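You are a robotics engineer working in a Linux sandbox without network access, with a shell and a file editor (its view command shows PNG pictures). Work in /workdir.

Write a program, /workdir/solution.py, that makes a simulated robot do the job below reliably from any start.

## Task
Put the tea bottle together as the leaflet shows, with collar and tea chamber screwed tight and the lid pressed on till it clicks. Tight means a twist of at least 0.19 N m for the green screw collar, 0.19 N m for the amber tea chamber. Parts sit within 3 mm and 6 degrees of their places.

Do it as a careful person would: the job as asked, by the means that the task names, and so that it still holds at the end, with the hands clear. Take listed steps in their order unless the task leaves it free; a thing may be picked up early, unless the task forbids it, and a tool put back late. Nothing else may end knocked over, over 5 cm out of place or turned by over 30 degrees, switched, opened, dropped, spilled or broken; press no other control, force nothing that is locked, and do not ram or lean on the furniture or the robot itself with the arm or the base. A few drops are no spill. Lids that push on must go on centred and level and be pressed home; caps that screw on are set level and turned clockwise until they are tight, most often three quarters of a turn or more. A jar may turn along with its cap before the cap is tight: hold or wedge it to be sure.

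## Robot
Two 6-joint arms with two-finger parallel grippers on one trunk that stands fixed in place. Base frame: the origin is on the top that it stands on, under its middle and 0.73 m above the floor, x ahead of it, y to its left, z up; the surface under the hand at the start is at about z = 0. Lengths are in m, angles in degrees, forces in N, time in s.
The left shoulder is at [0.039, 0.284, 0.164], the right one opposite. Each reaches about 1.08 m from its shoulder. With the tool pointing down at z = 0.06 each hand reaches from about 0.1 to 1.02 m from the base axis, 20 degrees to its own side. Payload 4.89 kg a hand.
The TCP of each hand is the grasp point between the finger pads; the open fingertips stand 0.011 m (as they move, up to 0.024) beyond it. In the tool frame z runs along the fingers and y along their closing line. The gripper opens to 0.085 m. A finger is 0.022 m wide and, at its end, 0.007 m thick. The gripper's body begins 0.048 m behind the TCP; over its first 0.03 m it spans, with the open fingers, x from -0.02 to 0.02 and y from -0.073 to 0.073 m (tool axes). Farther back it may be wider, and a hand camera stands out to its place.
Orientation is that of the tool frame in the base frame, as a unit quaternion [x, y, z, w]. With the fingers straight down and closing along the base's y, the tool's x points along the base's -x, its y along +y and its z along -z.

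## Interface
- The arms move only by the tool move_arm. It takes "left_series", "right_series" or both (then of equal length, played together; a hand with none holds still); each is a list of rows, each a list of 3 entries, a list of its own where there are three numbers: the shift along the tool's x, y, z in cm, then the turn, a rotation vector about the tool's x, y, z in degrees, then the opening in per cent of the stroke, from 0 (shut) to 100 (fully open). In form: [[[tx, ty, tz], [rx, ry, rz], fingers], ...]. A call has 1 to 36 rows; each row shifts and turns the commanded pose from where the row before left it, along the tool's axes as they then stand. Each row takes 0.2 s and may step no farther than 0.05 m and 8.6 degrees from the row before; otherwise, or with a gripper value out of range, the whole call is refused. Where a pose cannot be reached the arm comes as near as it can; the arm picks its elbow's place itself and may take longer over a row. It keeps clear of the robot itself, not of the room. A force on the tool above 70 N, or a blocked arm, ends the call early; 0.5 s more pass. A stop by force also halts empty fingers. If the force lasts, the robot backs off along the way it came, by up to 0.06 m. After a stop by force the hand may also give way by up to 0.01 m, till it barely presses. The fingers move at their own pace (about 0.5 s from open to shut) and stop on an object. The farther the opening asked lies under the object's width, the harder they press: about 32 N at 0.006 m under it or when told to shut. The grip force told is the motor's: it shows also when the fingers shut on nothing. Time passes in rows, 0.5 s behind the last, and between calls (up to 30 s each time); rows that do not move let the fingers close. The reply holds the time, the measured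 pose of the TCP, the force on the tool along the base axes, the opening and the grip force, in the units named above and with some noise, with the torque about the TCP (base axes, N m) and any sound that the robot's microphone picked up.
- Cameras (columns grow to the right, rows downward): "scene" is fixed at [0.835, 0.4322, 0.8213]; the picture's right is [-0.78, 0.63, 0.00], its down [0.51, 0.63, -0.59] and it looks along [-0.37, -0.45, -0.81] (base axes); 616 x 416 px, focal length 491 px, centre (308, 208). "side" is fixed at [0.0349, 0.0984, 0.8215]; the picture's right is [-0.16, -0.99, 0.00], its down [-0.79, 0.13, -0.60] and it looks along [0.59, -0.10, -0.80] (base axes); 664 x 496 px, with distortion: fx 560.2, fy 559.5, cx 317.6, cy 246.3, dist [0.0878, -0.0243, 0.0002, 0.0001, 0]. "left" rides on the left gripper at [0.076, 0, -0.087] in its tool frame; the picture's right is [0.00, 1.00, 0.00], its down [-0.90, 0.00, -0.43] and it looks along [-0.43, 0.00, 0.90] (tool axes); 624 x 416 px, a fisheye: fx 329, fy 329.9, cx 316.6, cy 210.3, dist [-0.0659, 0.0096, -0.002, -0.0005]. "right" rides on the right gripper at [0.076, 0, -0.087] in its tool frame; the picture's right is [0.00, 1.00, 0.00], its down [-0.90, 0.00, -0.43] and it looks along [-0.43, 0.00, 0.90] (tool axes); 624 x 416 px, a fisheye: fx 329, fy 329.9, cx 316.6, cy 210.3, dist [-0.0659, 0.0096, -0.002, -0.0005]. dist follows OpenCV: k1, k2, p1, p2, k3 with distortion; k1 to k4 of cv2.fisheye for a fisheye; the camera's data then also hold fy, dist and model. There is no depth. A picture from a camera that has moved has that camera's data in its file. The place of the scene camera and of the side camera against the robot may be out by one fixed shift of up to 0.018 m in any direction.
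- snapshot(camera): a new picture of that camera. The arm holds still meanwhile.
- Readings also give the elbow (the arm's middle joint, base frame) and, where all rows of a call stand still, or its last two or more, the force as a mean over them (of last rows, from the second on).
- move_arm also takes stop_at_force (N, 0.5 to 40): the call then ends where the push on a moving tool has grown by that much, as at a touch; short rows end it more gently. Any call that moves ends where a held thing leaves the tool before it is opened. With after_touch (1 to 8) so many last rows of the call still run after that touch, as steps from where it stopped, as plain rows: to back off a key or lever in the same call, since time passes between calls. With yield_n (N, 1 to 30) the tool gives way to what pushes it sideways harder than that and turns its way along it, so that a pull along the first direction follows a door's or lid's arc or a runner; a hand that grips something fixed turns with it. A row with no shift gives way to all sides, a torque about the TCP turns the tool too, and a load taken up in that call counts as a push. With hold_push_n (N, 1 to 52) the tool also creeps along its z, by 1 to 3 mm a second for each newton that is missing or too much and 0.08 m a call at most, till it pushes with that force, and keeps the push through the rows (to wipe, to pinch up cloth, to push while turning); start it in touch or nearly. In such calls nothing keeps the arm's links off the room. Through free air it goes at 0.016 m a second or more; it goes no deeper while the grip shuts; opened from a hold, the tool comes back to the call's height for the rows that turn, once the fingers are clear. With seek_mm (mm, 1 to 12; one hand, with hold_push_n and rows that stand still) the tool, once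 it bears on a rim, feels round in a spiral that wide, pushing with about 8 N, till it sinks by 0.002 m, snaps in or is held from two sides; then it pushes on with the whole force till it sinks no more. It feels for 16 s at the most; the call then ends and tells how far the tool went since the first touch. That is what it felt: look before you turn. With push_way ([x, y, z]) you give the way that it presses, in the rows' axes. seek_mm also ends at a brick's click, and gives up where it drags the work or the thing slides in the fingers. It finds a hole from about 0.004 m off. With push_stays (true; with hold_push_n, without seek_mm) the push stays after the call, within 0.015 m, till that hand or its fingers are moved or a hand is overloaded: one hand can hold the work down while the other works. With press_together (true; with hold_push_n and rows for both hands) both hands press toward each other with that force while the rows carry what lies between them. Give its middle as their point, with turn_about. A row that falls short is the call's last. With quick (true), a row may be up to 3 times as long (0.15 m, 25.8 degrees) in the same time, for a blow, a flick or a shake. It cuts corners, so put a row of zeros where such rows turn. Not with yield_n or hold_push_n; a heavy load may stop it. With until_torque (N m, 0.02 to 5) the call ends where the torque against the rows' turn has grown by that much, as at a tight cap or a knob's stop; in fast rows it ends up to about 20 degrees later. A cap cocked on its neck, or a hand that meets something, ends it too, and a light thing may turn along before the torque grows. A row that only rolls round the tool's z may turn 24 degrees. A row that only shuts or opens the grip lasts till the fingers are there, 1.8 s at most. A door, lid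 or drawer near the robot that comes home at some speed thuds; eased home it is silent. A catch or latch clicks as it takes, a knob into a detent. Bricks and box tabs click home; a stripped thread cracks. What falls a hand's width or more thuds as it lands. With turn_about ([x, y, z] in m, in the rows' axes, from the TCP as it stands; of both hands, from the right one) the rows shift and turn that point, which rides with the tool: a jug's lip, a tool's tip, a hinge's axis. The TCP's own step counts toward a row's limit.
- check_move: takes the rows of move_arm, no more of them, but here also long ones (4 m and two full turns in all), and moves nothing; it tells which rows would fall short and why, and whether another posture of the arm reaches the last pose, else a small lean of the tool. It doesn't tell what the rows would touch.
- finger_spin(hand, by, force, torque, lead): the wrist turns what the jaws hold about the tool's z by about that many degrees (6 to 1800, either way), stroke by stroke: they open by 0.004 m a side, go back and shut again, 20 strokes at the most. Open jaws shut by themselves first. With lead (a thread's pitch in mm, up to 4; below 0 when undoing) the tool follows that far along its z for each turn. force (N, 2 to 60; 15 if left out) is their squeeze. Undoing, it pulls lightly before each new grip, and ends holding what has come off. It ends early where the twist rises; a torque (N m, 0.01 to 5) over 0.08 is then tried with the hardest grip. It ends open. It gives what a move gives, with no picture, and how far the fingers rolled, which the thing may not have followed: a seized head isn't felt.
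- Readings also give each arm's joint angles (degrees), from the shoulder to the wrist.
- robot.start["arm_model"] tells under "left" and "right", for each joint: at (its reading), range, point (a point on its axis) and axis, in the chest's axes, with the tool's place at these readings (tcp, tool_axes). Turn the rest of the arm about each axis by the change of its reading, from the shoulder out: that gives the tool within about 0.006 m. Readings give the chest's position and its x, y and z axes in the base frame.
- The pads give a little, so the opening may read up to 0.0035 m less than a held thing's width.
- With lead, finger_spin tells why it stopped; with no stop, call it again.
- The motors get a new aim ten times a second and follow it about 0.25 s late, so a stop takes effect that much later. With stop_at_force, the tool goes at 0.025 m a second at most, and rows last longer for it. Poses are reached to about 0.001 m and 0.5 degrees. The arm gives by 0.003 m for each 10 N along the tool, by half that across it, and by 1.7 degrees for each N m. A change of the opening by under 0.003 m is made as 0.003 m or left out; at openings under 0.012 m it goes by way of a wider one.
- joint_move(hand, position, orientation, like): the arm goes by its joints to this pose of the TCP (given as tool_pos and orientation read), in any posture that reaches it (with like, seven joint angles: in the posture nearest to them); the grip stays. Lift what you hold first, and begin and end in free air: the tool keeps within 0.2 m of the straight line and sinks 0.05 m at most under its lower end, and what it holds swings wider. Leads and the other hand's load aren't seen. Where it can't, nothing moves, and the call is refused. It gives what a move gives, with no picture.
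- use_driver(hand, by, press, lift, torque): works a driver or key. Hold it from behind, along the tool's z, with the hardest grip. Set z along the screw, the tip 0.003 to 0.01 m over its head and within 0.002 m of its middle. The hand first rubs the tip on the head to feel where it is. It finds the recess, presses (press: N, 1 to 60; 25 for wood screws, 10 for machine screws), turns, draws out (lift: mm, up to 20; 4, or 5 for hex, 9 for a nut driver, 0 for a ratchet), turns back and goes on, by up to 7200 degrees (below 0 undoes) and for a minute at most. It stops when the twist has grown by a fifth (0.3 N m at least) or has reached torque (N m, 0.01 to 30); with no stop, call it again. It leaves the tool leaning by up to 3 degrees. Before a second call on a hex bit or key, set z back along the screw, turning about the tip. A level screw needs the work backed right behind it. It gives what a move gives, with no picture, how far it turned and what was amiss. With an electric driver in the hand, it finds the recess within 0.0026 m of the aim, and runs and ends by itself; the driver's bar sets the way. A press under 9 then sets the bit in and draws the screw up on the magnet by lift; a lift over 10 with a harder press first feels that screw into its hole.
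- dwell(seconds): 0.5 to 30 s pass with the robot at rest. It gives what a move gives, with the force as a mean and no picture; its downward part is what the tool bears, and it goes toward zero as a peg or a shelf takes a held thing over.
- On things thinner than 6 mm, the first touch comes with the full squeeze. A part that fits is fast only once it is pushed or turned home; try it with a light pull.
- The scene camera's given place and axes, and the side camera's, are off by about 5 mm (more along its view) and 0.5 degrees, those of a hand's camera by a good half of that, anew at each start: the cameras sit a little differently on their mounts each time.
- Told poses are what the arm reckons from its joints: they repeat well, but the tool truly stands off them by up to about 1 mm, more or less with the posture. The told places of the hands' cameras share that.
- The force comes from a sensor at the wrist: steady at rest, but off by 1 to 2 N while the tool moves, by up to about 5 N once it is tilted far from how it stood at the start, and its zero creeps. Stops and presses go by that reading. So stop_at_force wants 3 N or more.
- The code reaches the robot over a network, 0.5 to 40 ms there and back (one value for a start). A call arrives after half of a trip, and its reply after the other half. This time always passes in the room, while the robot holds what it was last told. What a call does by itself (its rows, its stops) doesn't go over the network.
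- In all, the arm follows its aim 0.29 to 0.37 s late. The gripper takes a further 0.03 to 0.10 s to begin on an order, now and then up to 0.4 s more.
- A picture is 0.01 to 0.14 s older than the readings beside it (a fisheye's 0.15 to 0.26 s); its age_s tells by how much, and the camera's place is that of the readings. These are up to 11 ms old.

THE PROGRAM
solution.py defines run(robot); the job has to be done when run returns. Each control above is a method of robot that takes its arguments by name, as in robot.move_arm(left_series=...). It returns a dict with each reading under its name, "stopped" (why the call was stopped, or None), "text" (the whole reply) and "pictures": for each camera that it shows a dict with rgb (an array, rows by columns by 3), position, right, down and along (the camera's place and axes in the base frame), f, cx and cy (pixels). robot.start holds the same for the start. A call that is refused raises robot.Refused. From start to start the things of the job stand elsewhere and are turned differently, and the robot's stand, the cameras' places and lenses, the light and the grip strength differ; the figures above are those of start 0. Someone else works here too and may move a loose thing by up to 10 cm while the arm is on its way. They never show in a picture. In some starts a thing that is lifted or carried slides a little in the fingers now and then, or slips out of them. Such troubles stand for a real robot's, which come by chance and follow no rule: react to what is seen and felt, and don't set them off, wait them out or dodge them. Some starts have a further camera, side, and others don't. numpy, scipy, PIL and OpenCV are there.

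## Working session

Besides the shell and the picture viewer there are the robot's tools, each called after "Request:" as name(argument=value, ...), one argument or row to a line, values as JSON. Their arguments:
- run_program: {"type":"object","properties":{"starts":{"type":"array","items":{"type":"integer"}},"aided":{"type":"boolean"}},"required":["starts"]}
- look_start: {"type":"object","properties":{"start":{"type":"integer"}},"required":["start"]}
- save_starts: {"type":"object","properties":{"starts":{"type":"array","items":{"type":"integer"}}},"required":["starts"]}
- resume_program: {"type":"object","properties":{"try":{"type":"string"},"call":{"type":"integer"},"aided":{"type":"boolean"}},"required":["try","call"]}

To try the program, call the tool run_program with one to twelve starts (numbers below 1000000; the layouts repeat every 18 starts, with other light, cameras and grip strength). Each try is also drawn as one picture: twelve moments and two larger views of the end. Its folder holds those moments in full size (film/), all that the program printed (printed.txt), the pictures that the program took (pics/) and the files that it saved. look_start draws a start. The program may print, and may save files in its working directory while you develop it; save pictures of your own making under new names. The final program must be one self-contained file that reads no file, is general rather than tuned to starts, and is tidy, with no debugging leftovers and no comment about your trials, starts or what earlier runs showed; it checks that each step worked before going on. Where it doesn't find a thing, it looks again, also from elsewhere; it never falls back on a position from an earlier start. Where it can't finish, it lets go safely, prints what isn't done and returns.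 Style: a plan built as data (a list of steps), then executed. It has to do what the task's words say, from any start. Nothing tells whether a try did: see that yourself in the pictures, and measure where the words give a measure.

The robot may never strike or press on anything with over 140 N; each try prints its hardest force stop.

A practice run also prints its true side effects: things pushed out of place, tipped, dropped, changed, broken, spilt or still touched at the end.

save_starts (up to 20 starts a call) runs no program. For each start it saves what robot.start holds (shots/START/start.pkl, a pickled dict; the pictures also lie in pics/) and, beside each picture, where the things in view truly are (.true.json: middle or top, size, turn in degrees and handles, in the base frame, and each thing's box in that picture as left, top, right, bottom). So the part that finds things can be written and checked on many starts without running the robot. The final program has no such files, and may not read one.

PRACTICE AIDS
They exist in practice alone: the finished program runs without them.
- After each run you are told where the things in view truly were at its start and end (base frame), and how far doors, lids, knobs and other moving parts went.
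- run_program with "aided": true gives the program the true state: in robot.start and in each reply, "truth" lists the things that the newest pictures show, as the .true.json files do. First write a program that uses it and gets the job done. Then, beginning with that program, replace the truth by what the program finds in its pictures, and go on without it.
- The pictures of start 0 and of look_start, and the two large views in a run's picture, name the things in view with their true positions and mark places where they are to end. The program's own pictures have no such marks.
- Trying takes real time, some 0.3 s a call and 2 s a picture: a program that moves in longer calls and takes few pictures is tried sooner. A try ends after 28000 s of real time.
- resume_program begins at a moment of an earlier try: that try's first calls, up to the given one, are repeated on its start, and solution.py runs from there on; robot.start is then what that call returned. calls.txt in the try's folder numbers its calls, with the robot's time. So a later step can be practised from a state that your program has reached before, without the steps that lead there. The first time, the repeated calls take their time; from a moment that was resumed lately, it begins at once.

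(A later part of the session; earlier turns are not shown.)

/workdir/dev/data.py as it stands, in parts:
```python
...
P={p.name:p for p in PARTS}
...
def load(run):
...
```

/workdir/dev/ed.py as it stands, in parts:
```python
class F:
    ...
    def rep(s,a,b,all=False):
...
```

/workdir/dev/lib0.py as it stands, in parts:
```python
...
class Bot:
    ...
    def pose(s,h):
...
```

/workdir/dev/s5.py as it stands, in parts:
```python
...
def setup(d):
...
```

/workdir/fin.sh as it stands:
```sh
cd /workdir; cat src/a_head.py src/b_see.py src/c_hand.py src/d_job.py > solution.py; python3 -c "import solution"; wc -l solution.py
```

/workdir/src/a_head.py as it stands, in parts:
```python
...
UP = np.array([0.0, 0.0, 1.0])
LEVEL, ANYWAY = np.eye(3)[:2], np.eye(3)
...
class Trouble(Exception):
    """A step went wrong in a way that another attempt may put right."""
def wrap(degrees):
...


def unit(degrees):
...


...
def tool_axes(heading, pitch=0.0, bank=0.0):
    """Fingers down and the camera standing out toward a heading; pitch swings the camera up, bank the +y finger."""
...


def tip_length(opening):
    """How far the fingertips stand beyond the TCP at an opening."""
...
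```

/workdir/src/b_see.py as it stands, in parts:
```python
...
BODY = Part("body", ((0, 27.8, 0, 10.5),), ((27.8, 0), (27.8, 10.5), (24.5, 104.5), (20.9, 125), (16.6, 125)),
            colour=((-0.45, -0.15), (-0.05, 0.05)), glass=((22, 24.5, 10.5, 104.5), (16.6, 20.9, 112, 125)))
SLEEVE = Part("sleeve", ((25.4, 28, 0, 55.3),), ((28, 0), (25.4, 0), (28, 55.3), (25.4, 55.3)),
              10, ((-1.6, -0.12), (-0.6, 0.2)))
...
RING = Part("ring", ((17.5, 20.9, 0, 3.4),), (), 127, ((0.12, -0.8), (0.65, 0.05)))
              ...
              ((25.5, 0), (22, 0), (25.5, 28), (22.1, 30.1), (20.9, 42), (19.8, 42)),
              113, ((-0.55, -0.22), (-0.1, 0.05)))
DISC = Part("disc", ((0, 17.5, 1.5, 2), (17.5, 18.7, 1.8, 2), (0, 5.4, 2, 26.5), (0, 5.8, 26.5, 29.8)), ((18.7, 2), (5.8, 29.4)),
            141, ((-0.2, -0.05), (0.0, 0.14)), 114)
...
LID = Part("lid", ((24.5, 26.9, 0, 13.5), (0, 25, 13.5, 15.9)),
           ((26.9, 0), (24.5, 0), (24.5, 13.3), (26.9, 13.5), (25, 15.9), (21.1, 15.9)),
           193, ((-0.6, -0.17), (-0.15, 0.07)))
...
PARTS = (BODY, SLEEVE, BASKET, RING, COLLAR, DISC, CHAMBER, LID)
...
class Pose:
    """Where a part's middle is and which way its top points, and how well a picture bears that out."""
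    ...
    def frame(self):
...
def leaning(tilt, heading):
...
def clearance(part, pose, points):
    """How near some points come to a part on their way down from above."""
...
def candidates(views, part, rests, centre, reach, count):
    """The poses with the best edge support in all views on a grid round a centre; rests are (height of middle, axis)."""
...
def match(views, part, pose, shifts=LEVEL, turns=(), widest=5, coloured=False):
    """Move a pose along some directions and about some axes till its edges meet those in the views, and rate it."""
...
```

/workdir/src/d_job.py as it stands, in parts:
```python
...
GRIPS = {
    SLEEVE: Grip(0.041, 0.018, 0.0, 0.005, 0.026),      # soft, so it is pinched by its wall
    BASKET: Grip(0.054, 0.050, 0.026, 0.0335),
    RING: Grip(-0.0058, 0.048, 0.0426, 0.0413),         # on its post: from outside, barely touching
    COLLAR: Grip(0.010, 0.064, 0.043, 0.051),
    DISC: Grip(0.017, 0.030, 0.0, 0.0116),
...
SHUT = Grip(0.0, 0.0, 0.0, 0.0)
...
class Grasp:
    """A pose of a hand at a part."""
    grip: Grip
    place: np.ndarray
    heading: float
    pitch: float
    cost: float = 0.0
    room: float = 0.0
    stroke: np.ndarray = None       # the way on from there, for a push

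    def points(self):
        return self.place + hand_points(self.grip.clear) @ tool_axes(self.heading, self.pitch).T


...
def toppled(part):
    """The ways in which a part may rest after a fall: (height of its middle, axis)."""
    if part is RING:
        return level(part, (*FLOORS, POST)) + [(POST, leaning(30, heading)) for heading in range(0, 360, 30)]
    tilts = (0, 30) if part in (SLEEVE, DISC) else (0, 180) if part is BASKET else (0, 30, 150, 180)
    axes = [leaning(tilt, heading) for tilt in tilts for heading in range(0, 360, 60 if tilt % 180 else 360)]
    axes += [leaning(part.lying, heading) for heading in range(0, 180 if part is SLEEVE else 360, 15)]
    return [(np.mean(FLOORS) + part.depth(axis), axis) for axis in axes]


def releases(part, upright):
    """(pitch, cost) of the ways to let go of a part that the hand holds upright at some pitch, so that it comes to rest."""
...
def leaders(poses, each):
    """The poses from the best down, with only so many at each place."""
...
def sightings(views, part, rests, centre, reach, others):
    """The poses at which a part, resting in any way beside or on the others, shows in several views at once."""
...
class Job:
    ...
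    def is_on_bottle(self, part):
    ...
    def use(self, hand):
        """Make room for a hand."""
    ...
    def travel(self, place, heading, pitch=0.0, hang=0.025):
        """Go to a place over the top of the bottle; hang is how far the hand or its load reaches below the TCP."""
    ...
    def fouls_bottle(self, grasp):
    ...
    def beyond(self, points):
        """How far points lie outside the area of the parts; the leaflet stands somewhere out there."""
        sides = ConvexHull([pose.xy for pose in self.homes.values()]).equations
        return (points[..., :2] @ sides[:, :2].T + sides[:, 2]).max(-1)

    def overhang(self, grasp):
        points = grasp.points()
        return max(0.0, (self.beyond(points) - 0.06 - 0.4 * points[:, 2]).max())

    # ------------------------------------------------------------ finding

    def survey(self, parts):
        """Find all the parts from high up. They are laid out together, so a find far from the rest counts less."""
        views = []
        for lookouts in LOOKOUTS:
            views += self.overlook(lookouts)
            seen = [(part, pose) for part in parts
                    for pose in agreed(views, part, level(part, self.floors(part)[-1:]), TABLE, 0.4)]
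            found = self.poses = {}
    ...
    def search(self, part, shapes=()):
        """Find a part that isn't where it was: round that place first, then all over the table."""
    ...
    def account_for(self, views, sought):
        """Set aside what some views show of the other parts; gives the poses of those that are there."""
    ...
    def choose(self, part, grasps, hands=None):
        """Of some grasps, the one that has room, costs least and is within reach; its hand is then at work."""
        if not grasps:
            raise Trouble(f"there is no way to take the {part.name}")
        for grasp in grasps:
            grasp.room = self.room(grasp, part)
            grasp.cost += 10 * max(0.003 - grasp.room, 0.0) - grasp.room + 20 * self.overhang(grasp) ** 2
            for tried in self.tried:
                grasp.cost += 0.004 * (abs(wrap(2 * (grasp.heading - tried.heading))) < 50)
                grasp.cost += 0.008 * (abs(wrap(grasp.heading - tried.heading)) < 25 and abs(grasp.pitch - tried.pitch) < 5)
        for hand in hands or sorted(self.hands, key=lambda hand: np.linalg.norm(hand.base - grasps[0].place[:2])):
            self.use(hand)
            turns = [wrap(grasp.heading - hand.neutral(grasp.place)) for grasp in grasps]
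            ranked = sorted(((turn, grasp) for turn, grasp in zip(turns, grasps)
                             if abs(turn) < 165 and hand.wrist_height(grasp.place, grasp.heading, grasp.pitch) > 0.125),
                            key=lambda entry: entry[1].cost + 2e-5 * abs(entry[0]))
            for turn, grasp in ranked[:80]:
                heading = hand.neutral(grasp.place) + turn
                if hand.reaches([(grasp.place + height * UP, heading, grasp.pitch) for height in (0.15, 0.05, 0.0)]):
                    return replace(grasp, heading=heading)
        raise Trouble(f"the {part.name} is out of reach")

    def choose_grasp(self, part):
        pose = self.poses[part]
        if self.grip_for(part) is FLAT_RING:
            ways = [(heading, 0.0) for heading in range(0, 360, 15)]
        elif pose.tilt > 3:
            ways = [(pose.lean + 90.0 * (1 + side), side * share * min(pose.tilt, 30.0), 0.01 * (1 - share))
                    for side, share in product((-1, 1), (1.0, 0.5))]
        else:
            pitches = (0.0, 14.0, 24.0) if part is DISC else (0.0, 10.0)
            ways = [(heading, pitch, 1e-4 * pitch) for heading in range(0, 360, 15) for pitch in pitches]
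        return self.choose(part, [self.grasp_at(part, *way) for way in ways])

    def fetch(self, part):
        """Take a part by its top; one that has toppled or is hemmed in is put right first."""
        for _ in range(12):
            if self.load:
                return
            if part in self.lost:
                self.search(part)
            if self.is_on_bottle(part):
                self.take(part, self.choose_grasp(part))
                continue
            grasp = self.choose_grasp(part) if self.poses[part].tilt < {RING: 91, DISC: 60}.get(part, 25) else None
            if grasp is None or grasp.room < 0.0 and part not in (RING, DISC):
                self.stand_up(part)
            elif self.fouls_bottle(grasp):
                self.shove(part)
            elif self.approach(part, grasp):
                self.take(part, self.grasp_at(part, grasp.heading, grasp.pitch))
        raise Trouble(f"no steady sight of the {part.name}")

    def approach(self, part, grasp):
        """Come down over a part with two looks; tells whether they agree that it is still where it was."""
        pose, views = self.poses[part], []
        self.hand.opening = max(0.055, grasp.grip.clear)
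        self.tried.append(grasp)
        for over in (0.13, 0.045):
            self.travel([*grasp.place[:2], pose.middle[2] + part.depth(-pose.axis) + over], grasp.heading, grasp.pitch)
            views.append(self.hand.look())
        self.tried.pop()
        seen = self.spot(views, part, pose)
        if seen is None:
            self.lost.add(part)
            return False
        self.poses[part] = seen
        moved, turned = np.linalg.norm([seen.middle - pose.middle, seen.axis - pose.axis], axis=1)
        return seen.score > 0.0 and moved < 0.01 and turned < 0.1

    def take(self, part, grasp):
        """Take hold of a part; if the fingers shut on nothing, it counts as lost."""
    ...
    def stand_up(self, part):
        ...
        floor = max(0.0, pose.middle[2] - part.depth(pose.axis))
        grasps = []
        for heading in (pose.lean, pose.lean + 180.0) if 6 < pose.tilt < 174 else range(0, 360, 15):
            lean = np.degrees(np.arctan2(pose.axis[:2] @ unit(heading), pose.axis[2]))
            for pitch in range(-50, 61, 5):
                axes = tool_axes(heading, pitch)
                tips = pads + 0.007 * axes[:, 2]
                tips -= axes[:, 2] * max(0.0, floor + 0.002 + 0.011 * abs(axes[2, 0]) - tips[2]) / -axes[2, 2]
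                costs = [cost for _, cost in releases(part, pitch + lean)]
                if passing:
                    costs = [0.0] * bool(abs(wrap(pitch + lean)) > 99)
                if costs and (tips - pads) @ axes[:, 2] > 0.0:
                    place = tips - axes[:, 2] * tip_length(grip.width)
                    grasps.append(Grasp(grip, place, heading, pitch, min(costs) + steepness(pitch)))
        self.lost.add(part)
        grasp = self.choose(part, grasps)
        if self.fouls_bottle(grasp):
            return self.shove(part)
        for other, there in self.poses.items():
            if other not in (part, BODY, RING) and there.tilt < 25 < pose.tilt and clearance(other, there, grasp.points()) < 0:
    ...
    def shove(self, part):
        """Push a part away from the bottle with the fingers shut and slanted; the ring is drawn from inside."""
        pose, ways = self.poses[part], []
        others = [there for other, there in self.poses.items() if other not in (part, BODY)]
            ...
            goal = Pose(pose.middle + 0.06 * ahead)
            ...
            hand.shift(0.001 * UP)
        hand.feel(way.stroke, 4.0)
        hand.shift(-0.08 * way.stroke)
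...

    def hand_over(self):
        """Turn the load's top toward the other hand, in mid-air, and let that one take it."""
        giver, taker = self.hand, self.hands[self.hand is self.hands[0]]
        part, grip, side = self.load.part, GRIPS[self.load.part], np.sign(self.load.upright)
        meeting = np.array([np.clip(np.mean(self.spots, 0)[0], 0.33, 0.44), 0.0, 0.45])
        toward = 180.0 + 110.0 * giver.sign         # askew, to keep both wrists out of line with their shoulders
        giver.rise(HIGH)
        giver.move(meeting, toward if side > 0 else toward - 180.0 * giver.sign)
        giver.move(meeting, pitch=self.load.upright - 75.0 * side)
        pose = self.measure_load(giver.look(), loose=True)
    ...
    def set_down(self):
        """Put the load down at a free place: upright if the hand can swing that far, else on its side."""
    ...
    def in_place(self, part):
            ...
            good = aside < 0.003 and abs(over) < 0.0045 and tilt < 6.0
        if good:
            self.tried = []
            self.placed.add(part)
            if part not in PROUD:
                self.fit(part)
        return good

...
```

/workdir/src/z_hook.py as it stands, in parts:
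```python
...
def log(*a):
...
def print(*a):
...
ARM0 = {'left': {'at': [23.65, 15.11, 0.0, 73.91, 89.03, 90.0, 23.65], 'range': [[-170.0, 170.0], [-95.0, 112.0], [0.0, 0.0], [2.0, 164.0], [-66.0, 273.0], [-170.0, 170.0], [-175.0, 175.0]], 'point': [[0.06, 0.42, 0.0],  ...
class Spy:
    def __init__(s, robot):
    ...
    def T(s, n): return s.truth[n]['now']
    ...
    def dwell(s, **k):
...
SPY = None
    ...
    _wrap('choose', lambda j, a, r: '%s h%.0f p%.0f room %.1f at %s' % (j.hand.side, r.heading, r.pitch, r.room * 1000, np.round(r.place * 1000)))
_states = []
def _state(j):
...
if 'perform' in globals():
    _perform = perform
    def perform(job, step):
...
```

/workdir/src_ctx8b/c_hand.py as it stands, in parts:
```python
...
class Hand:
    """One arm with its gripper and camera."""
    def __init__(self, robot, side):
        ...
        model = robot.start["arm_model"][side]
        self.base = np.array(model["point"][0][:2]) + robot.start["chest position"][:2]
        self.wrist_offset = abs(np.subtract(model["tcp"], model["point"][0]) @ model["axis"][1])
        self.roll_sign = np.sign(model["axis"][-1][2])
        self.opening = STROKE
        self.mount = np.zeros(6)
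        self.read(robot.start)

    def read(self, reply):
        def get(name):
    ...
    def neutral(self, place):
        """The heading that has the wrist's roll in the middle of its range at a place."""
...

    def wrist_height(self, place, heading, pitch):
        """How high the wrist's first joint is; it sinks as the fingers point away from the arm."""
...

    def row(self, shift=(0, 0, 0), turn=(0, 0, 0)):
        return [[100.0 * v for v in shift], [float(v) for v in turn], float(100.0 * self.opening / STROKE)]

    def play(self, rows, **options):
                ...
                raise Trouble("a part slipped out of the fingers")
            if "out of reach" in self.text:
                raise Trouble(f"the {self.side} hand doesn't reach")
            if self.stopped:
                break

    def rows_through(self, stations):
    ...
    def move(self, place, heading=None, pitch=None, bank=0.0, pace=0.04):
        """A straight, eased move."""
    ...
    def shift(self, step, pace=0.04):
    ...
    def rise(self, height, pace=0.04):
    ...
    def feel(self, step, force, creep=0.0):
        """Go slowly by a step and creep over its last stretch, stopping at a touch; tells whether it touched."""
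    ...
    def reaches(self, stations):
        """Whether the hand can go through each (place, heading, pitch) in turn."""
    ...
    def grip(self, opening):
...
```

View /workdir/v/a.png

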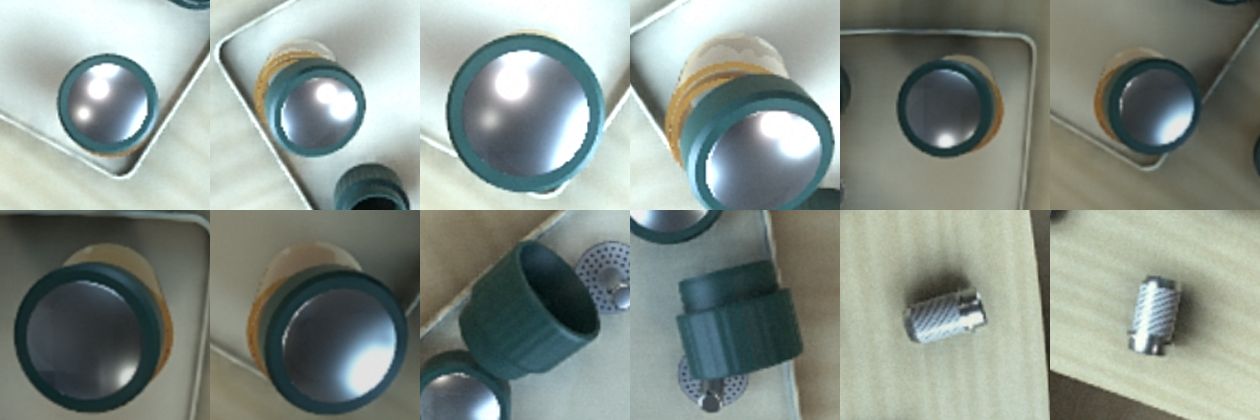

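```bash
cd /workdir/dev; sed -i 's/113, ((-0.55, -0.22), (-0.1, 0.05)))/113, ((-0.6, -0.22), (-0.1, 0.11)))/' ../src/b_see.py; cat > s7.py <<'E'
exec(open('s5.py').read().split("if __name__")[0])
for d in D:
    if (d['run'][-3:],d['i']) in (('501',48),('501',87)):
        j,V,t=setup(d); part=P[d['n']]; c=np.array(t['centre'])
        for blank in(0,1):
            others=j.account_for(V,part) if blank else []
            R=sorted([match(V,part,Pose(c,leaning(106,h)),ANYWAY,Pose(c,leaning(106,h)).frame().T[:2],8) for h in range(0,360,15)],key=lambda p:-p.score)
            print(blank,[(round(p.score,2),round(p.tilt),round(p.lean),np.round((p.middle-c)*1000)) for p in R[:3]],[o.xy for o in others])
        C=leaders(candidates(V,part,toppled(part),c[:2],0.05,1000),4)[:6]
        print([(round(float(p.score),2),round(p.tilt),round(p.lean),np.round((p.middle-c)*1000)) for p in C])
        print([(round(float(p.score),2),round(p.tilt),round(p.lean),np.round((p.middle-c)*1000)) for p in sightings(V,part,toppled(part),c[:2],0.05,others)])
E
python3 s7.py | sed 's/np.float64//g; s/array//g'; head -12 sv4.py | cut -c1-200
```

```text
0 [((0.51), 106, -169, ([0., 0., 1.])), ((0.51), 106, -169, ([0., 0., 1.])), ((0.36), 106, -165, ([1., 0., 1.]))] []
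1 [((0.44), 106, -168, ([0., 0., 1.])), ((0.44), 106, -169, ([0., 0., 1.])), ((0.44), 106, -169, ([0., 0., 1.]))] [([0.45, 0.23]), ([0.55, 0.25]), ([0.46, 0.16])]
[(0.16, 90, -75, ([-4.,  2., -4.])), (0.12, 90, 105, ([ 4.,  2., -4.])), (0.12, 0, 0, ([-6., -1., -8.])), (0.12, 150, 180, ([-2., -1., -1.])), (0.09, 180, 0, ([-63.,  -7.,  -8.])), (0.09, 30, 0, ([-68.,  -9.,   1.]))]
[(0.19, 85, -78, ([-3.,  2., -6.])), (0.14, 168, -7, ([58.,  9., -5.]))]
0 [((0.51), 106, -169, ([0., 0., 1.])), ((0.51), 106, -169, ([0., 0., 1.])), ((0.41), 106, -166, ([1., 0., 1.]))] []
1 [((0.44), 106, -168, ([0., 0., 1.])), ((0.44), 106, -169, ([0., 0., 1.])), ((0.44), 106, -169, ([0., 0., 1.]))] [([0.45, 0.23]), ([0.55, 0.24]), ([0.46, 0.16])]
[(0.16, 90, -75, ([-4.,  2., -4.])), (0.12, 90, 105, ([ 4.,  2., -4.])), (0.12, 0, 0, ([-6., -1., -8.])), (0.12, 150, 180, ([-2., -1., -1.])), (0.09, 90, -75, ([-16.,  29.,  -4.])), (0.09, 90, 105, ([-72.,   4.,  -4.]))]
[(0.19, 85, -73, ([ 4.,  3., -7.])), (0.16, 97, 101, ([-12.,   1.,  -8.])), (0.15, 84, -86, ([20.,  5., -9.]))]
from data import *
D=pickle.load(open('survey.pkl','rb')); R=pickle.load(open('sv2.pkl','rb'))
def mix(s,sh,xy,r):
    s=np.array(s); r=np.array(r); w=np.array(sh)>0.6
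    return (np.sort(s)[-2]+r[w].sum()/max(w.sum(),2))/2
for n in ('basket','body','disc'):
    o=[];nt=[]
    for c,r in zip(D,R):
        nt.append(min(np.linalg.norm(c['tr'][n][:2]-c['tr'][m][:2]) for m in P if m!=n))
        for xy,*a in r[n]:
            d=min(np.linalg.norm(xy-c['tr'][m][:2]) for m in P)
            if d>0.04: o.append((round(mix(*a),2),round(d,2),c['run'][-3:]))
```

```bash
cd /workdir/dev; python3 - <<'E'
from ed import F
c=F('c_hand.py')
c.rep('''        self.base = np.array(model["point"][0][:2]) + robot.start["chest position"][:2]
''','''        self.shoulder = np.add(model["point"][0], robot.start["chest position"])
        self.base = self.shoulder[:2]
''')
c.rep('''        self.mount = np.zeros(6)
''','''        self.mount = np.zeros(6)
        self.balks = 0              # how often it has been held up in the present step
''')
c.span('    def wrist_height(','    def row(','''    def arm_points(self, place, heading, pitch):
        """Points along the upper arm and the forearm when the hand is at a pose; the last one is the wrist."""
        fingers = tool_axes(heading, pitch)[:, 2]
        outward = np.append(-unit(self.neutral(place - 0.242 * fingers)), 0.0)
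        inward = self.sign * self.wrist_offset * np.cross(outward, UP)
        swing = np.array([fingers[2], -fingers @ outward])
        wrist = place - 0.242 * fingers + 0.1 * swing @ [outward, UP] / np.linalg.norm(swing)
        shoulder = self.shoulder + inward
        span = wrist - shoulder
        bend = np.sqrt(max(0.41 ** 2 / (span @ span) - 0.25, 0.0))
        elbow = shoulder + span / 2 + bend * (span @ outward * UP - span[2] * outward)
        return np.vstack([np.linspace(shoulder, elbow, 10), np.linspace(elbow, wrist, 6) - inward, wrist])

''')
c.rep('''            if "out of reach" in self.text:
''','''            if "out of reach" in self.text:
                self.balks += 1
''')
c.rep('''        if self.stopped:
            raise Trouble(f"the {self.side} hand was stopped''','''        if self.stopped:
            self.balks += 1
            raise Trouble(f"the {self.side} hand was stopped''')
d=F('d_job.py')
d.rep("    stroke: np.ndarray = None       # the way on from there, for a push\n","    stroke: np.ndarray = field(default_factory=lambda: np.zeros(3))     # the way on from there, for a push\n")
d.rep('''    axes += [leaning(part.lying, heading) for heading in range(0, 180 if part is SLEEVE else 360, 15)]
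''','''    axes += [leaning(part.lying + propped, heading) for propped in (-18, 0, 18)
             for heading in range(0, 180 if part is SLEEVE else 360, 20 if propped else 15)]
''')
d.rep('''    # ------------------------------------------------------------ finding
''','''    def dip(self, hand, grasp):
        """How deep an arm would dip into the space between the two arms in which the leaflet may stand."""
        points = hand.arm_points(grasp.place, grasp.heading, grasp.pitch)
        x, y, z = points.T
        return max(0.0, np.min([self.beyond(points) - 0.015 - 0.5 * z, 0.32 - z, 0.36 - abs(y), x - 0.07], 0).max())

    # ------------------------------------------------------------ finding
''')
d.span('''            for tried in self.tried:
                grasp.cost''','    def choose_grasp','''            grasp.cost += 0.1 * (self.fouls_bottle(grasp) and not self.is_on_bottle(part))
            for tried in self.tried:
                turn, swing = grasp.heading - tried.heading, grasp.pitch - tried.pitch
                grasp.cost += 0.004 * (abs(wrap(2 * turn)) < 50) + 0.008 * (abs(wrap(turn)) < 25 and abs(swing) < 5)
        xy = grasps[0].place[:2]
        for hand in hands or sorted(self.hands, key=lambda hand: hand.balks // 2 + np.linalg.norm(hand.base - xy)):
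            self.use(hand)
            fit = []
            for grasp in grasps:
                turn = wrap(grasp.heading - hand.neutral(grasp.place))
                if abs(turn) < 165 and hand.arm_points(grasp.place, grasp.heading, grasp.pitch)[-1, 2] > 0.125:
                    fit.append(replace(grasp, heading=hand.neutral(grasp.place) + turn,
                                       cost=grasp.cost + 2e-5 * abs(turn) + 2 * self.dip(hand, grasp)))
            for grasp in sorted(fit, key=lambda grasp: grasp.cost)[:80]:
                steps = (0.15 * UP, 0.05 * UP, 0.0, grasp.stroke, grasp.stroke + 0.15 * UP)
                if hand.reaches([(grasp.place + step, grasp.heading, grasp.pitch) for step in steps]):
                    return grasp
        raise Trouble(f"the {part.name} is out of reach")

''')
d.rep('''            elif self.fouls_bottle(grasp):
                self.shove(part)
            elif self.approach(part, grasp):
''','''            elif self.has_room(part, grasp) and self.approach(part, grasp):
''')
d.rep('''    def approach(self, part, grasp):''','''    def has_room(self, part, grasp):
        """Whether a grasp can be made now; if not, the part is pushed off the bottle or a neighbour is moved away."""
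        if self.fouls_bottle(grasp):
            self.shove(part)
            return False
        if part in (RING, DISC) or self.poses[part].tilt > 25:
            for other, there in self.poses.items():
                if other not in (part, BODY, RING) and there.tilt < 25 and clearance(other, there, grasp.points()) < 0:
                    self.lost.add(part)
                    self.fetch(other)
                    self.set_down()
                    self.search(other)
                    return False
        return True

    def approach(self, part, grasp):''')
d.rep('''                costs = [cost for _, cost in releases(part, pitch + lean)]
                if passing:
                    costs = [0.0] * bool(abs(wrap(pitch + lean)) > 99)
''','''                costs = [cost + 0.1 * passing for _, cost in releases(part, pitch + lean)]
                costs += [0.0] * bool(passing and abs(wrap(pitch + lean)) > 99)
''')
d.span('''        if self.fouls_bottle(grasp):
            return self.shove(part)
''','''        if self.load:
            self.hand.shift''','''        if self.has_room(part, grasp):
            self.take(part, grasp)
''')
d.rep("            if passing:\n                self.hand_over()","            if passing and abs(self.load.upright) > 90:\n                self.hand_over()")
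d.rep("hand.feel(way.stroke, 4.0)","hand.feel(way.stroke, 10.0 if part is RING else 6.0)")
d.rep('''        part, grip, side = self.load.part, GRIPS[self.load.part], np.sign(self.load.upright)
''','''        part, grip = self.load.part, GRIPS[self.load.part]
        upright = wrap(self.load.upright + 10.0) - 10.0     # the wrist swings farther back than forward
''')
d.rep("toward if side > 0 else","toward if upright > 0 else")
d.rep("giver.move(meeting, pitch=self.load.upright - 75.0 * side)","giver.move(meeting, pitch=np.clip(upright - 75.0 * np.sign(upright), -105.0, 84.0))")
d.rep('''        if good:
            self.tried = []
''','''        if good:
            self.tried = []
            for hand in self.hands:
                hand.balks = 0
''')
E
grep -n 'wrist_height' ../src/[a-d]_*.py | grep -v old; cat > s8.py <<'E'
exec(open('s5.py').read().split("if __name__")[0])
src=open('../src/z_hook.py').read(); exec(src[src.index('ARM0 ='):src.index('class Spy')])
def H(side):
    h=Hand.__new__(Hand); m=ARM0[side]; h.sign=1 if side=='left' else -1; h.shoulder=np.add(m['point'][0],[0,0,.164]); h.base=h.shoulder[:2]; h.wrist_offset=abs(np.subtract(m['tcp'],m['point'][0])@m['axis'][1]); return h
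L,R=H('left'),H('right')
np.set_printoptions(precision=3)
print(L.arm_points(np.array([0.5584,0.0554,0.175+.164]),180,0)[[0,9,10,15,16]]-[0,0,.164])
def J(run): return setup([d for d in D if d['run']==run][0])[0]
for run,h,p,hd,pt in (('042_start402',L,(.416,.29,.05),320,17),('042_start402',L,(.473,.164,.041),360,25),('042_start402',L,(.545,.178,.06),251,40),('045_start600',L,(.748,.05,.3),162,9),('045_start604',L,(.533,-.29,.06),225,15),('045_start604',R,(.532,-.277,.05),255,62),('045_start604',R,(.589,-.079,.026),318,-28),('045_start604',R,(.589,-.022,.026),41,-28)):
    print(run,p,hd,[round(J(run).dip(h,Grasp(SHUT,np.array(p),hd,s*pt))*1000) for s in(1,-1)])
for run in sorted({d['run'] for d in D}):
    j=J(run); print(run,[(q.name[:3],round(1000*j.dip(min((L,R),key=lambda h:np.linalg.norm(h.base-p.xy)),Grasp(SHUT,np.append(p.xy,0.035 if q is not BODY else 0.14),180,0)))) for q,p in j.homes.items()])
E
python3 s8.py
```

```text
[[0.006 0.297 0.   ]
 [0.092 0.26  0.399]
 [0.145 0.383 0.399]
 [0.521 0.218 0.417]
 [0.467 0.096 0.417]]
042_start402 (0.416, 0.29, 0.05) 320 [41, 0]
042_start402 (0.473, 0.164, 0.041) 360 [64, 6]
042_start402 (0.545, 0.178, 0.06) 251 [29, 0]
045_start600 (0.748, 0.05, 0.3) 162 [50, 18]
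045_start604 (0.533, -0.29, 0.06) 225 [25, 18]
045_start604 (0.532, -0.277, 0.05) 255 [15, 53]
045_start604 (0.589, -0.079, 0.026) 318 [36, 0]
045_start604 (0.589, -0.022, 0.026) 41 [31, 1]
042_start400 [('col', 0), ('lid', 9), ('dis', 5), ('rin', 1), ('bas', 0), ('sle', 0), ('cha', 0), ('bod', 0)]
042_start402 [('col', 8), ('lid', 0), ('dis', 19), ('rin', 8), ('sle', 0), ('bas', 0), ('cha', 0), ('bod', 0)]
042_start403 [('col', 0), ('lid', 0), ('dis', 0), ('sle', 0), ('bas', 0), ('rin', 0), ('cha', 0), ('bod', 0)]
042_start405 [('sle', 0), ('bas', 0), ('rin', 0), ('col', 0), ('dis', 0), ('lid', 0), ('cha', 0), ('bod', 0)]
044_start500 [('sle', 0), ('bas', 0), ('rin', 7), ('col', 10), ('lid', 0), ('dis', 22), ('cha', 0), ('bod', 0)]
044_start501 [('lid', 0), ('col', 5), ('dis', 14), ('cha', 0), ('sle', 0), ('bas', 0), ('rin', 4), ('bod', 0)]
044_start502 [('lid', 0), ('col', 0), ('dis', 0), ('cha', 0), ('sle', 0), ('bas', 0), ('rin', 0), ('bod', 0)]
044_start503 [('sle', 0), ('rin', 0), ('bas', 0), ('lid', 0), ('col', 0), ('dis', 0), ('cha', 0), ('bod', 0)]
044_start504 [('sle', 0), ('rin', 9), ('bas', 0), ('col', 1), ('lid', 0), ('dis', 11), ('cha', 0), ('bod', 0)]
044_start505 [('lid', 0), ('col', 0), ('dis', 6), ('rin', 15), ('bas', 0), ('sle', 0), ('cha', 0), ('bod', 0)]
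045_start600 [('sle', 0), ('rin', 8), ('bas', 0), ('col', 10), ('dis', 21), ('lid', 0), ('cha', 0), ('bod', 0)]
045_start601 [('sle', 0), ('rin', 0), ('bas', 0), ('col', 0), ('lid', 0), ('dis', 0), ('cha', 0), ('bod', 0)]
045_start602 [('sle', 0), ('bas', 0), ('rin', 0), ('lid', 0), ('col', 0), ('dis', 0), ('cha', 0), ('bod', 0)]
045_start603 [('lid', 0), ('col', 0), ('dis', 0), ('cha', 0), ('sle', 0), ('bas', 0), ('rin', 0), ('bod', 0)]
045_start604 [('lid', 0), ('dis', 0), ('col', 0), ('cha', 0), ('rin', 3), ('bas', 0), ('sle', 0), ('bod', 0)]
045_start605 [('sle', 0), ('bas', 0), ('rin', 0), ('lid', 0), ('dis', 0), ('col', 0), ('cha', 0), ('bod', 0)]
```

```bash
cd /workdir/dev; python3 - <<'E'
from ed import F
d=F('d_job.py')
d.rep("np.min([self.beyond(points) - 0.015 - 0.5 * z, 0.32 - z, 0.36 - abs(y), x - 0.07], 0).max())","np.min([self.beyond(points) - 0.037 - 0.5 * z, 0.298 - z, 0.338 - abs(y), x - 0.092], 0).max())")
d.rep("2 * self.dip(hand, grasp)","4 * self.dip(hand, grasp)")
d.rep("                    self.lost.add(part)\n                    self.fetch(other)","                    self.fetch(other)")
E
cat > ../src/x13.py <<'E'

_line_up, _dropped = Job.line_up, {}
def line_up(self):
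    part, hand = self.load.part, self.hand
    if not _dropped:
        _dropped['rng'] = rng = np.random.default_rng(int(abs(self.homes[LID].xy).sum() * 1e7))
        _dropped['want'] = [PARTS[1:][i] for i in rng.choice(7, 5, replace=False)]
    rng = _dropped['rng']
    if part in _dropped['want'] and _dropped.get(part, 0) < 2:
        if rng.uniform() < 0.25:
            heading = hand.neutral(self.axis)
            offset = -tool_axes(heading, self.load.upright) @ (self.load.pose.middle - self.load.pose.axis * part.height / 2)
            hang = max(offset[2], tip_length(hand.width))
            r = rng.uniform(0.04, 0.07); how = 'near'
            self.travel([*(self.axis + offset[:2] - r * unit(heading + rng.uniform(-40, 40))), self.bottle.height + hang + 0.02], heading, self.load.upright, hang)
        else:
            how = 'lift'; hand.rise(rng.uniform(0.16, 0.24)); hand.move(hand.pos + [*rng.uniform(-0.015, 0.015, 2), 0], None, hand.pitch + rng.uniform(6, 25))
        hand.grip(self.load.grip.clear if part is not RING else 0.06 * (hand.width > 0.03)); hand.shift(0.03 * UP); hand.read(self.robot.dwell(seconds=2)); hand.shift(0.01 * UP)
        t = SPY.T(part.name); log('RESULT dropped', part.name, how, t['centre'], t['tilt'], 'dist %.0f' % (1000 * np.linalg.norm(t['centre'][:2] - self.axis)))
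        _dropped[part] = _dropped.get(part, 0) + (2 if t['tilt'] > 5 or part is RING or how == 'near' else 1)
        hand.dropped = True
        raise Trouble('test drop')
    return _line_up(self)
Job.line_up = line_up
E
cd ..; cat >> src/x13.py <<'E'
_perf13 = perform
def perform(job, step):
    if SPY.n > 2300: raise SystemExit_()
    return _perf13(job, step)
class SystemExit_(Exception): pass
E
sed -i "s/^_states = \[\]/_states = []/" src/z_hook.py; sed -i 's/^    _perform = perform/    _perform = perform/' src/z_hook.py
cat > rr.sh <<'E'
for d in runs/$1*; do echo $d leant $(grep -c 'leant on' $d/log.txt); grep -h 'RESULT\|PRINT\|Error\|^-- hand_over\|^-- shove\|^-- set_down\|~ leaflet\|> search' $d/log.txt | grep -v "test drop\|isn't on the bottle" | sed -E 's/RESULT |PRINT |     > |     //; s/search ([a-z]+) \[.*\] tilt ([0-9]+)\.[0-9] sc 0(\.[0-9]+) ERR \[ *(-?[0-9]+)\.[0-9]* +(-?[0-9]+)\.[0-9]* +(-?[0-9]+)\.[0-9]* *\] ttilt/\1 t\2 s\3 e\4,\5,\6 T/; s/^[a-z ]+: //; s/ +/ /g; s/-- //; s/dropped/\nDROP/' | cut -c1-80 | uniq | tr '\n' ';' | sed 's/;;/\n/g' | cut -c1-${2:-420}; echo; done
E
./b.sh a_head.py b_see.py c_hand.py d_job.py x13.py; python3 -c "import solution"; rm -f log.txt; rm -f runs/04[0-2]*/shots.pkl runs/045*/shots.pkl runs/03[6-9]*/shots.pkl; df -h /workdir | tail -1
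```

```text
/dev/vda        252G  9.3G   72G  12% /
```

Request:
run_program(
  starts=[600,601,602,603,604,605],
  aided=true,
)

```text
start 600: the program ran to its end; ended at 1814 s after 989 calls; force stops 0; side effects: none; picture: runs/046_start600/film.png
truly, at the start (base frame, m): tea bottle body middle [0.47, -0.03, 0.063], turned 107.0 degrees; teal grip sleeve middle [0.457, -0.216, 0.034], turned 78.0 degrees; steel strainer basket middle [0.473, -0.142, 0.038], turned 78.0 degrees; orange seal ring middle [0.571, -0.163, 0.021], turned 78.0 degrees; steel sieve disc middle [0.58, 0.238, 0.022], turned 90.0 degrees; green screw collar middle [0.58, 0.162, 0.028], turned 90.0 degrees; amber tea chamber middle [0.48, 0.162, 0.037], turned 90.0 degrees; tea bottle lid middle [0.48, 0.238, 0.015], turned 90.0 degrees; cream tea bottle tray middle [0.53, 0.2, 0.007], turned 90.0 degrees; grey tea bottle tray middle [0.514, -0.189, 0.012], turned 78.0 degrees; tea bottle leaflet middle [0.227, 0.1, 0.133], turned 74.0 degrees
truly, at the end (base frame, m): tea bottle body middle [0.468, -0.025, 0.063], turned 91.0 degrees; teal grip sleeve middle [0.468, -0.025, 0.038], turned -128.0 degrees; steel strainer basket middle [0.467, -0.025, 0.107], turned 60.0 degrees; orange seal ring middle [0.467, -0.026, 0.129], turned 16.0 degrees; steel sieve disc middle [0.468, -0.025, 0.156], turned 19.0 degrees; green screw collar middle [0.468, -0.025, 0.134], turned -129.0 degrees; amber tea chamber middle [0.468, -0.025, 0.171], turned -102.0 degrees; tea bottle lid middle [0.468, -0.025, 0.201], turned 86.0 degrees; cream tea bottle tray middle [0.53, 0.2, 0.007], turned 90.0 degrees; grey tea bottle tray middle [0.514, -0.189, 0.012], turned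 78.0 degrees; tea bottle leaflet middle [0.227, 0.1, 0.133], turned 74.0 degrees; yellow t-shirt middle [0.317, -0.535, 0.011], its own corners (two of the hem, then the upper outer ends) [[0.207, -0.563, 0.013], [0.208, -0.487, 0.008], [0.287, -0.469, 0.009], [0.288, -0.598, 0.011]], the middle of its top edge [0.205, -0.54, 0.009], 28% lying open
slide the sleeve onto the body: test drop
slide the sleeve onto the body: the sleeve isn't on the bottle
set the collar on the body: test drop
set the collar on the body: test drop
lay the disc in the collar: test drop
lay the disc in the collar: test drop
set the chamber on the collar: test drop
set the chamber on the collar: the chamber isn't on the bottle
set the lid on the chamber: test drop
the bottle is put together

start 601: the program ran to its end; ended at 1846 s after 1122 calls; force stops 0; side effects: none; picture: runs/046_start601/film.png
truly, at the start (base frame, m): tea bottle body middle [0.184, 0.04, 0.063], turned -54.0 degrees; teal grip sleeve middle [0.238, 0.235, 0.034], turned -94.0 degrees; steel strainer basket middle [0.233, 0.159, 0.038], turned -94.0 degrees; orange seal ring middle [0.133, 0.166, 0.021], turned -94.0 degrees; steel sieve disc middle [0.143, -0.234, 0.022], turned -91.0 degrees; green screw collar middle [0.145, -0.158, 0.028], turned -91.0 degrees; amber tea chamber middle [0.245, -0.16, 0.037], turned -91.0 degrees; tea bottle lid middle [0.243, -0.236, 0.015], turned -91.0 degrees; tea bottle leaflet middle [0.478, -0.06, 0.133], turned -105.0 degrees
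truly, at the end (base frame, m): tea bottle body middle [0.181, 0.043, 0.063], turned -83.0 degrees; teal grip sleeve middle [0.181, 0.043, 0.038], turned 164.0 degrees; steel strainer basket middle [0.181, 0.043, 0.107], turned -12.0 degrees; orange seal ring middle [0.182, 0.044, 0.129], turned -118.0 degrees; steel sieve disc middle [0.181, 0.043, 0.156], turned -21.0 degrees; green screw collar middle [0.181, 0.043, 0.134], turned -111.0 degrees; amber tea chamber middle [0.181, 0.043, 0.171], turned 90.0 degrees; tea bottle lid middle [0.181, 0.043, 0.201], turned -121.0 degrees; tea bottle leaflet middle [0.478, -0.06, 0.133], turned -105.0 degrees; yellow t-shirt middle [0.383, 0.535, 0.011], its own corners (two of the hem, then the upper outer ends) [[0.493, 0.563, 0.013], [0.492, 0.487, 0.008], [0.413, 0.469, 0.009], [0.412, 0.598, 0.011]], the middle of its top edge [0.495, 0.54, 0.009], 28% lying open
slide the sleeve onto the body: test drop
hang the basket in the body: test drop
lay the ring on the basket: test drop
lay the ring on the basket: the ring isn't on the bottle
set the chamber on the collar: test drop
set the chamber on the collar: test drop
set the lid on the chamber: test drop
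set the lid on the chamber: test drop
the bottle is put together

start 602: the program ran to its end; ended at 471 s after 364 calls; force stops 0; side effects: none; picture: runs/046_start602/film.png
truly, at the start (base frame, m): tea bottle body middle [0.2, -0.014, 0.063], turned -128.0 degrees; teal grip sleeve middle [0.226, 0.235, 0.034], turned -92.0 degrees; steel strainer basket middle [0.223, 0.159, 0.038], turned -92.0 degrees; orange seal ring middle [0.123, 0.163, 0.021], turned -92.0 degrees; steel sieve disc middle [0.14, -0.227, 0.022], turned -92.0 degrees; green screw collar middle [0.143, -0.151, 0.028], turned -92.0 degrees; amber tea chamber middle [0.242, -0.155, 0.037], turned -92.0 degrees; tea bottle lid middle [0.24, -0.231, 0.015], turned -92.0 degrees; tea bottle leaflet middle [0.484, 0.014, 0.133], turned -71.0 degrees
truly, at the end (base frame, m): tea bottle body middle [0.2, -0.014, 0.063], turned -128.0 degrees; teal grip sleeve middle [0.199, -0.014, 0.038], turned -66.0 degrees; steel strainer basket middle [0.2, -0.013, 0.107], turned -117.0 degrees; orange seal ring middle [0.112, 0.184, 0.018], turned -95.0 degrees; steel sieve disc middle [0.14, -0.227, 0.022], turned -92.0 degrees; green screw collar middle [0.143, -0.151, 0.028], turned -92.0 degrees; amber tea chamber middle [0.242, -0.155, 0.037], turned -92.0 degrees; tea bottle lid middle [0.24, -0.231, 0.015], turned -92.0 degrees; tea bottle leaflet middle [0.484, 0.014, 0.133], turned -71.0 degrees; yellow t-shirt middle [0.383, 0.535, 0.011], its own corners (two of the hem, then the upper outer ends) [[0.493, 0.563, 0.013], [0.492, 0.487, 0.008], [0.413, 0.469, 0.009], [0.412, 0.598, 0.011]], the middle of its top edge [0.495, 0.54, 0.009], 28% lying open
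slide the sleeve onto the body: test drop
slide the sleeve onto the body: test drop
lay the ring on the basket: test drop
lay the ring on the basket: the ring is out of reach
lay the ring on the basket: the ring is out of reach
lay the ring on the basket: the ring is out of reach
lay the ring on the basket: the ring is out of reach
lay the ring on the basket: the ring is out of reach
lay the ring on the basket: the ring is out of reach
lay the ring on the basket: the ring is out of reach
not done: lay the ring on the basket; push the ring down; set the collar on the body; screw the collar tight; lay the disc in the collar; set the chamber on the collar; screw the chamber tight; see that the disc is still level; set the lid on the chamber; press the lid home

start 603: the program ran to its end; ended at 813 s after 513 calls; force stops 0; side effects: none; picture: runs/046_start603/film.png
truly, at the start (base frame, m): tea bottle body middle [0.203, -0.028, 0.063], turned -96.0 degrees; teal grip sleeve middle [0.234, 0.233, 0.034], turned -85.0 degrees; steel strainer basket middle [0.24, 0.158, 0.038], turned -85.0 degrees; orange seal ring middle [0.14, 0.15, 0.021], turned -85.0 degrees; steel sieve disc middle [0.125, -0.228, 0.022], turned -89.0 degrees; green screw collar middle [0.123, -0.152, 0.028], turned -89.0 degrees; amber tea chamber middle [0.223, -0.149, 0.037], turned -89.0 degrees; tea bottle lid middle [0.224, -0.225, 0.015], turned -89.0 degrees; tea bottle leaflet middle [0.491, -0.093, 0.133], turned -72.0 degrees
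truly, at the end (base frame, m): tea bottle body middle [0.202, -0.028, 0.063], turned -97.0 degrees; teal grip sleeve middle [0.202, -0.028, 0.038], turned -125.0 degrees; steel strainer basket middle [0.202, -0.028, 0.107], turned 140.0 degrees; orange seal ring middle [0.148, 0.166, 0.019], turned -76.0 degrees; steel sieve disc middle [0.125, -0.228, 0.022], turned -89.0 degrees; green screw collar middle [0.123, -0.152, 0.028], turned -89.0 degrees; amber tea chamber middle [0.223, -0.149, 0.037], turned -89.0 degrees; tea bottle lid middle [0.224, -0.225, 0.015], turned -89.0 degrees; tea bottle leaflet middle [0.491, -0.093, 0.133], turned -72.0 degrees; yellow t-shirt middle [0.383, 0.535, 0.011], its own corners (two of the hem, then the upper outer ends) [[0.493, 0.563, 0.013], [0.492, 0.487, 0.008], [0.413, 0.469, 0.009], [0.412, 0.598, 0.011]], the middle of its top edge [0.495, 0.54, 0.009], 28% lying open
calibrate the left camera: the right hand doesn't reach
hang the basket in the body: test drop
hang the basket in the body: the basket doesn't show in the fingers
lay the ring on the basket: test drop
lay the ring on the basket: the ring is out of reach
lay the ring on the basket: the ring is out of reach
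lay the ring on the basket: the ring is out of reach
lay the ring on the basket: the ring is out of reach
lay the ring on the basket: the ring is out of reach
lay the ring on the basket: the ring is out of reach
lay the ring on the basket: the ring is out of reach
not done: lay the ring on the basket; push the ring down; set the collar on the body; screw the collar tight; lay the disc in the collar; set the chamber on the collar; screw the chamber tight; see that the disc is still level; set the lid on the chamber; press the lid home

start 604: the program ran to its end; ended at 2012 s after 1237 calls; force stops 0; side effects: none; picture: runs/046_start604/film.png
truly, at the start (base frame, m): tea bottle body middle [0.484, -0.052, 0.063], turned 90.0 degrees; teal grip sleeve middle [0.43, -0.288, 0.034], turned 90.0 degrees; steel strainer basket middle [0.43, -0.212, 0.038], turned 90.0 degrees; orange seal ring middle [0.53, -0.212, 0.021], turned 90.0 degrees; steel sieve disc middle [0.509, 0.173, 0.022], turned 87.0 degrees; green screw collar middle [0.505, 0.097, 0.028], turned 87.0 degrees; amber tea chamber middle [0.405, 0.102, 0.037], turned 87.0 degrees; tea bottle lid middle [0.409, 0.178, 0.015], turned 87.0 degrees; grey tea bottle tray middle [0.48, -0.25, 0.012], turned 90.0 degrees; cream tea bottle tray middle [0.457, 0.137, 0.007], turned 87.0 degrees
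truly, at the end (base frame, m): tea bottle body middle [0.491, -0.054, 0.063], turned 72.0 degrees; teal grip sleeve middle [0.49, -0.054, 0.038], turned 114.0 degrees; steel strainer basket middle [0.491, -0.055, 0.107], turned 82.0 degrees; orange seal ring middle [0.491, -0.055, 0.129], turned 142.0 degrees; steel sieve disc middle [0.491, -0.054, 0.156], turned 58.0 degrees; green screw collar middle [0.491, -0.054, 0.134], turned 54.0 degrees; amber tea chamber middle [0.491, -0.054, 0.171], turned 114.0 degrees; tea bottle lid middle [0.491, -0.054, 0.201], turned -135.0 degrees; grey tea bottle tray middle [0.479, -0.251, 0.012], turned 90.0 degrees; cream tea bottle tray middle [0.457, 0.137, 0.007], turned 87.0 degrees
calibrate the left camera: the left camera's views of the body don't agree
slide the sleeve onto the body: test drop
slide the sleeve onto the body: a part slipped out of the fingers
slide the sleeve onto the body: test drop
lay the ring on the basket: test drop
lay the ring on the basket: the ring doesn't come off its post
set the collar on the body: test drop
set the collar on the body: test drop
set the chamber on the collar: test drop
set the lid on the chamber: test drop
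set the lid on the chamber: the fingers caught the lid askew
set the lid on the chamber: the lid isn't on the bottle
the bottle is put together

start 605: the program ran to its end; ended at 2286 s after 1319 calls; force stops 0; side effects: none; picture: runs/046_start605/film.png
truly, at the start (base frame, m): tea bottle body middle [0.212, -0.038, 0.063], turned -61.0 degrees; teal grip sleeve middle [0.226, 0.237, 0.034], turned -93.0 degrees; steel strainer basket middle [0.223, 0.161, 0.038], turned -93.0 degrees; orange seal ring middle [0.123, 0.166, 0.021], turned -93.0 degrees; steel sieve disc middle [0.133, -0.22, 0.022], turned -95.0 degrees; green screw collar middle [0.14, -0.144, 0.028], turned -95.0 degrees; amber tea chamber middle [0.239, -0.153, 0.037], turned -95.0 degrees; tea bottle lid middle [0.233, -0.229, 0.015], turned -95.0 degrees; tea bottle leaflet middle [0.509, -0.043, 0.133], turned -74.0 degrees
truly, at the end (base frame, m): tea bottle body middle [0.218, -0.039, 0.063], turned -85.0 degrees; teal grip sleeve middle [0.218, -0.039, 0.038], turned -157.0 degrees; steel strainer basket middle [0.218, -0.038, 0.106], turned -178.0 degrees; orange seal ring middle [0.217, -0.039, 0.129], turned -165.0 degrees; steel sieve disc middle [0.218, -0.039, 0.156], turned -4.0 degrees; green screw collar middle [0.218, -0.039, 0.134], turned -110.0 degrees; amber tea chamber middle [0.218, -0.039, 0.171], turned 66.0 degrees; tea bottle lid middle [0.218, -0.039, 0.201], turned -101.0 degrees; tea bottle leaflet middle [0.509, -0.043, 0.133], turned -74.0 degrees; yellow t-shirt middle [0.383, 0.535, 0.011], its own corners (two of the hem, then the upper outer ends) [[0.493, 0.563, 0.013], [0.492, 0.487, 0.008], [0.413, 0.469, 0.009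], [0.412, 0.598, 0.011]], the middle of its top edge [0.495, 0.54, 0.009], 28% lying open
hang the basket in the body: test drop
hang the basket in the body: the basket isn't on the bottle
hang the basket in the body: the right hand doesn't reach
hang the basket in the body: the right hand doesn't reach
lay the ring on the basket: test drop
set the collar on the body: test drop
set the collar on the body: the fingers met something on their way down to the disc
set the chamber on the collar: test drop
set the lid on the chamber: test drop
set the lid on the chamber: test drop
the bottle is put together
```

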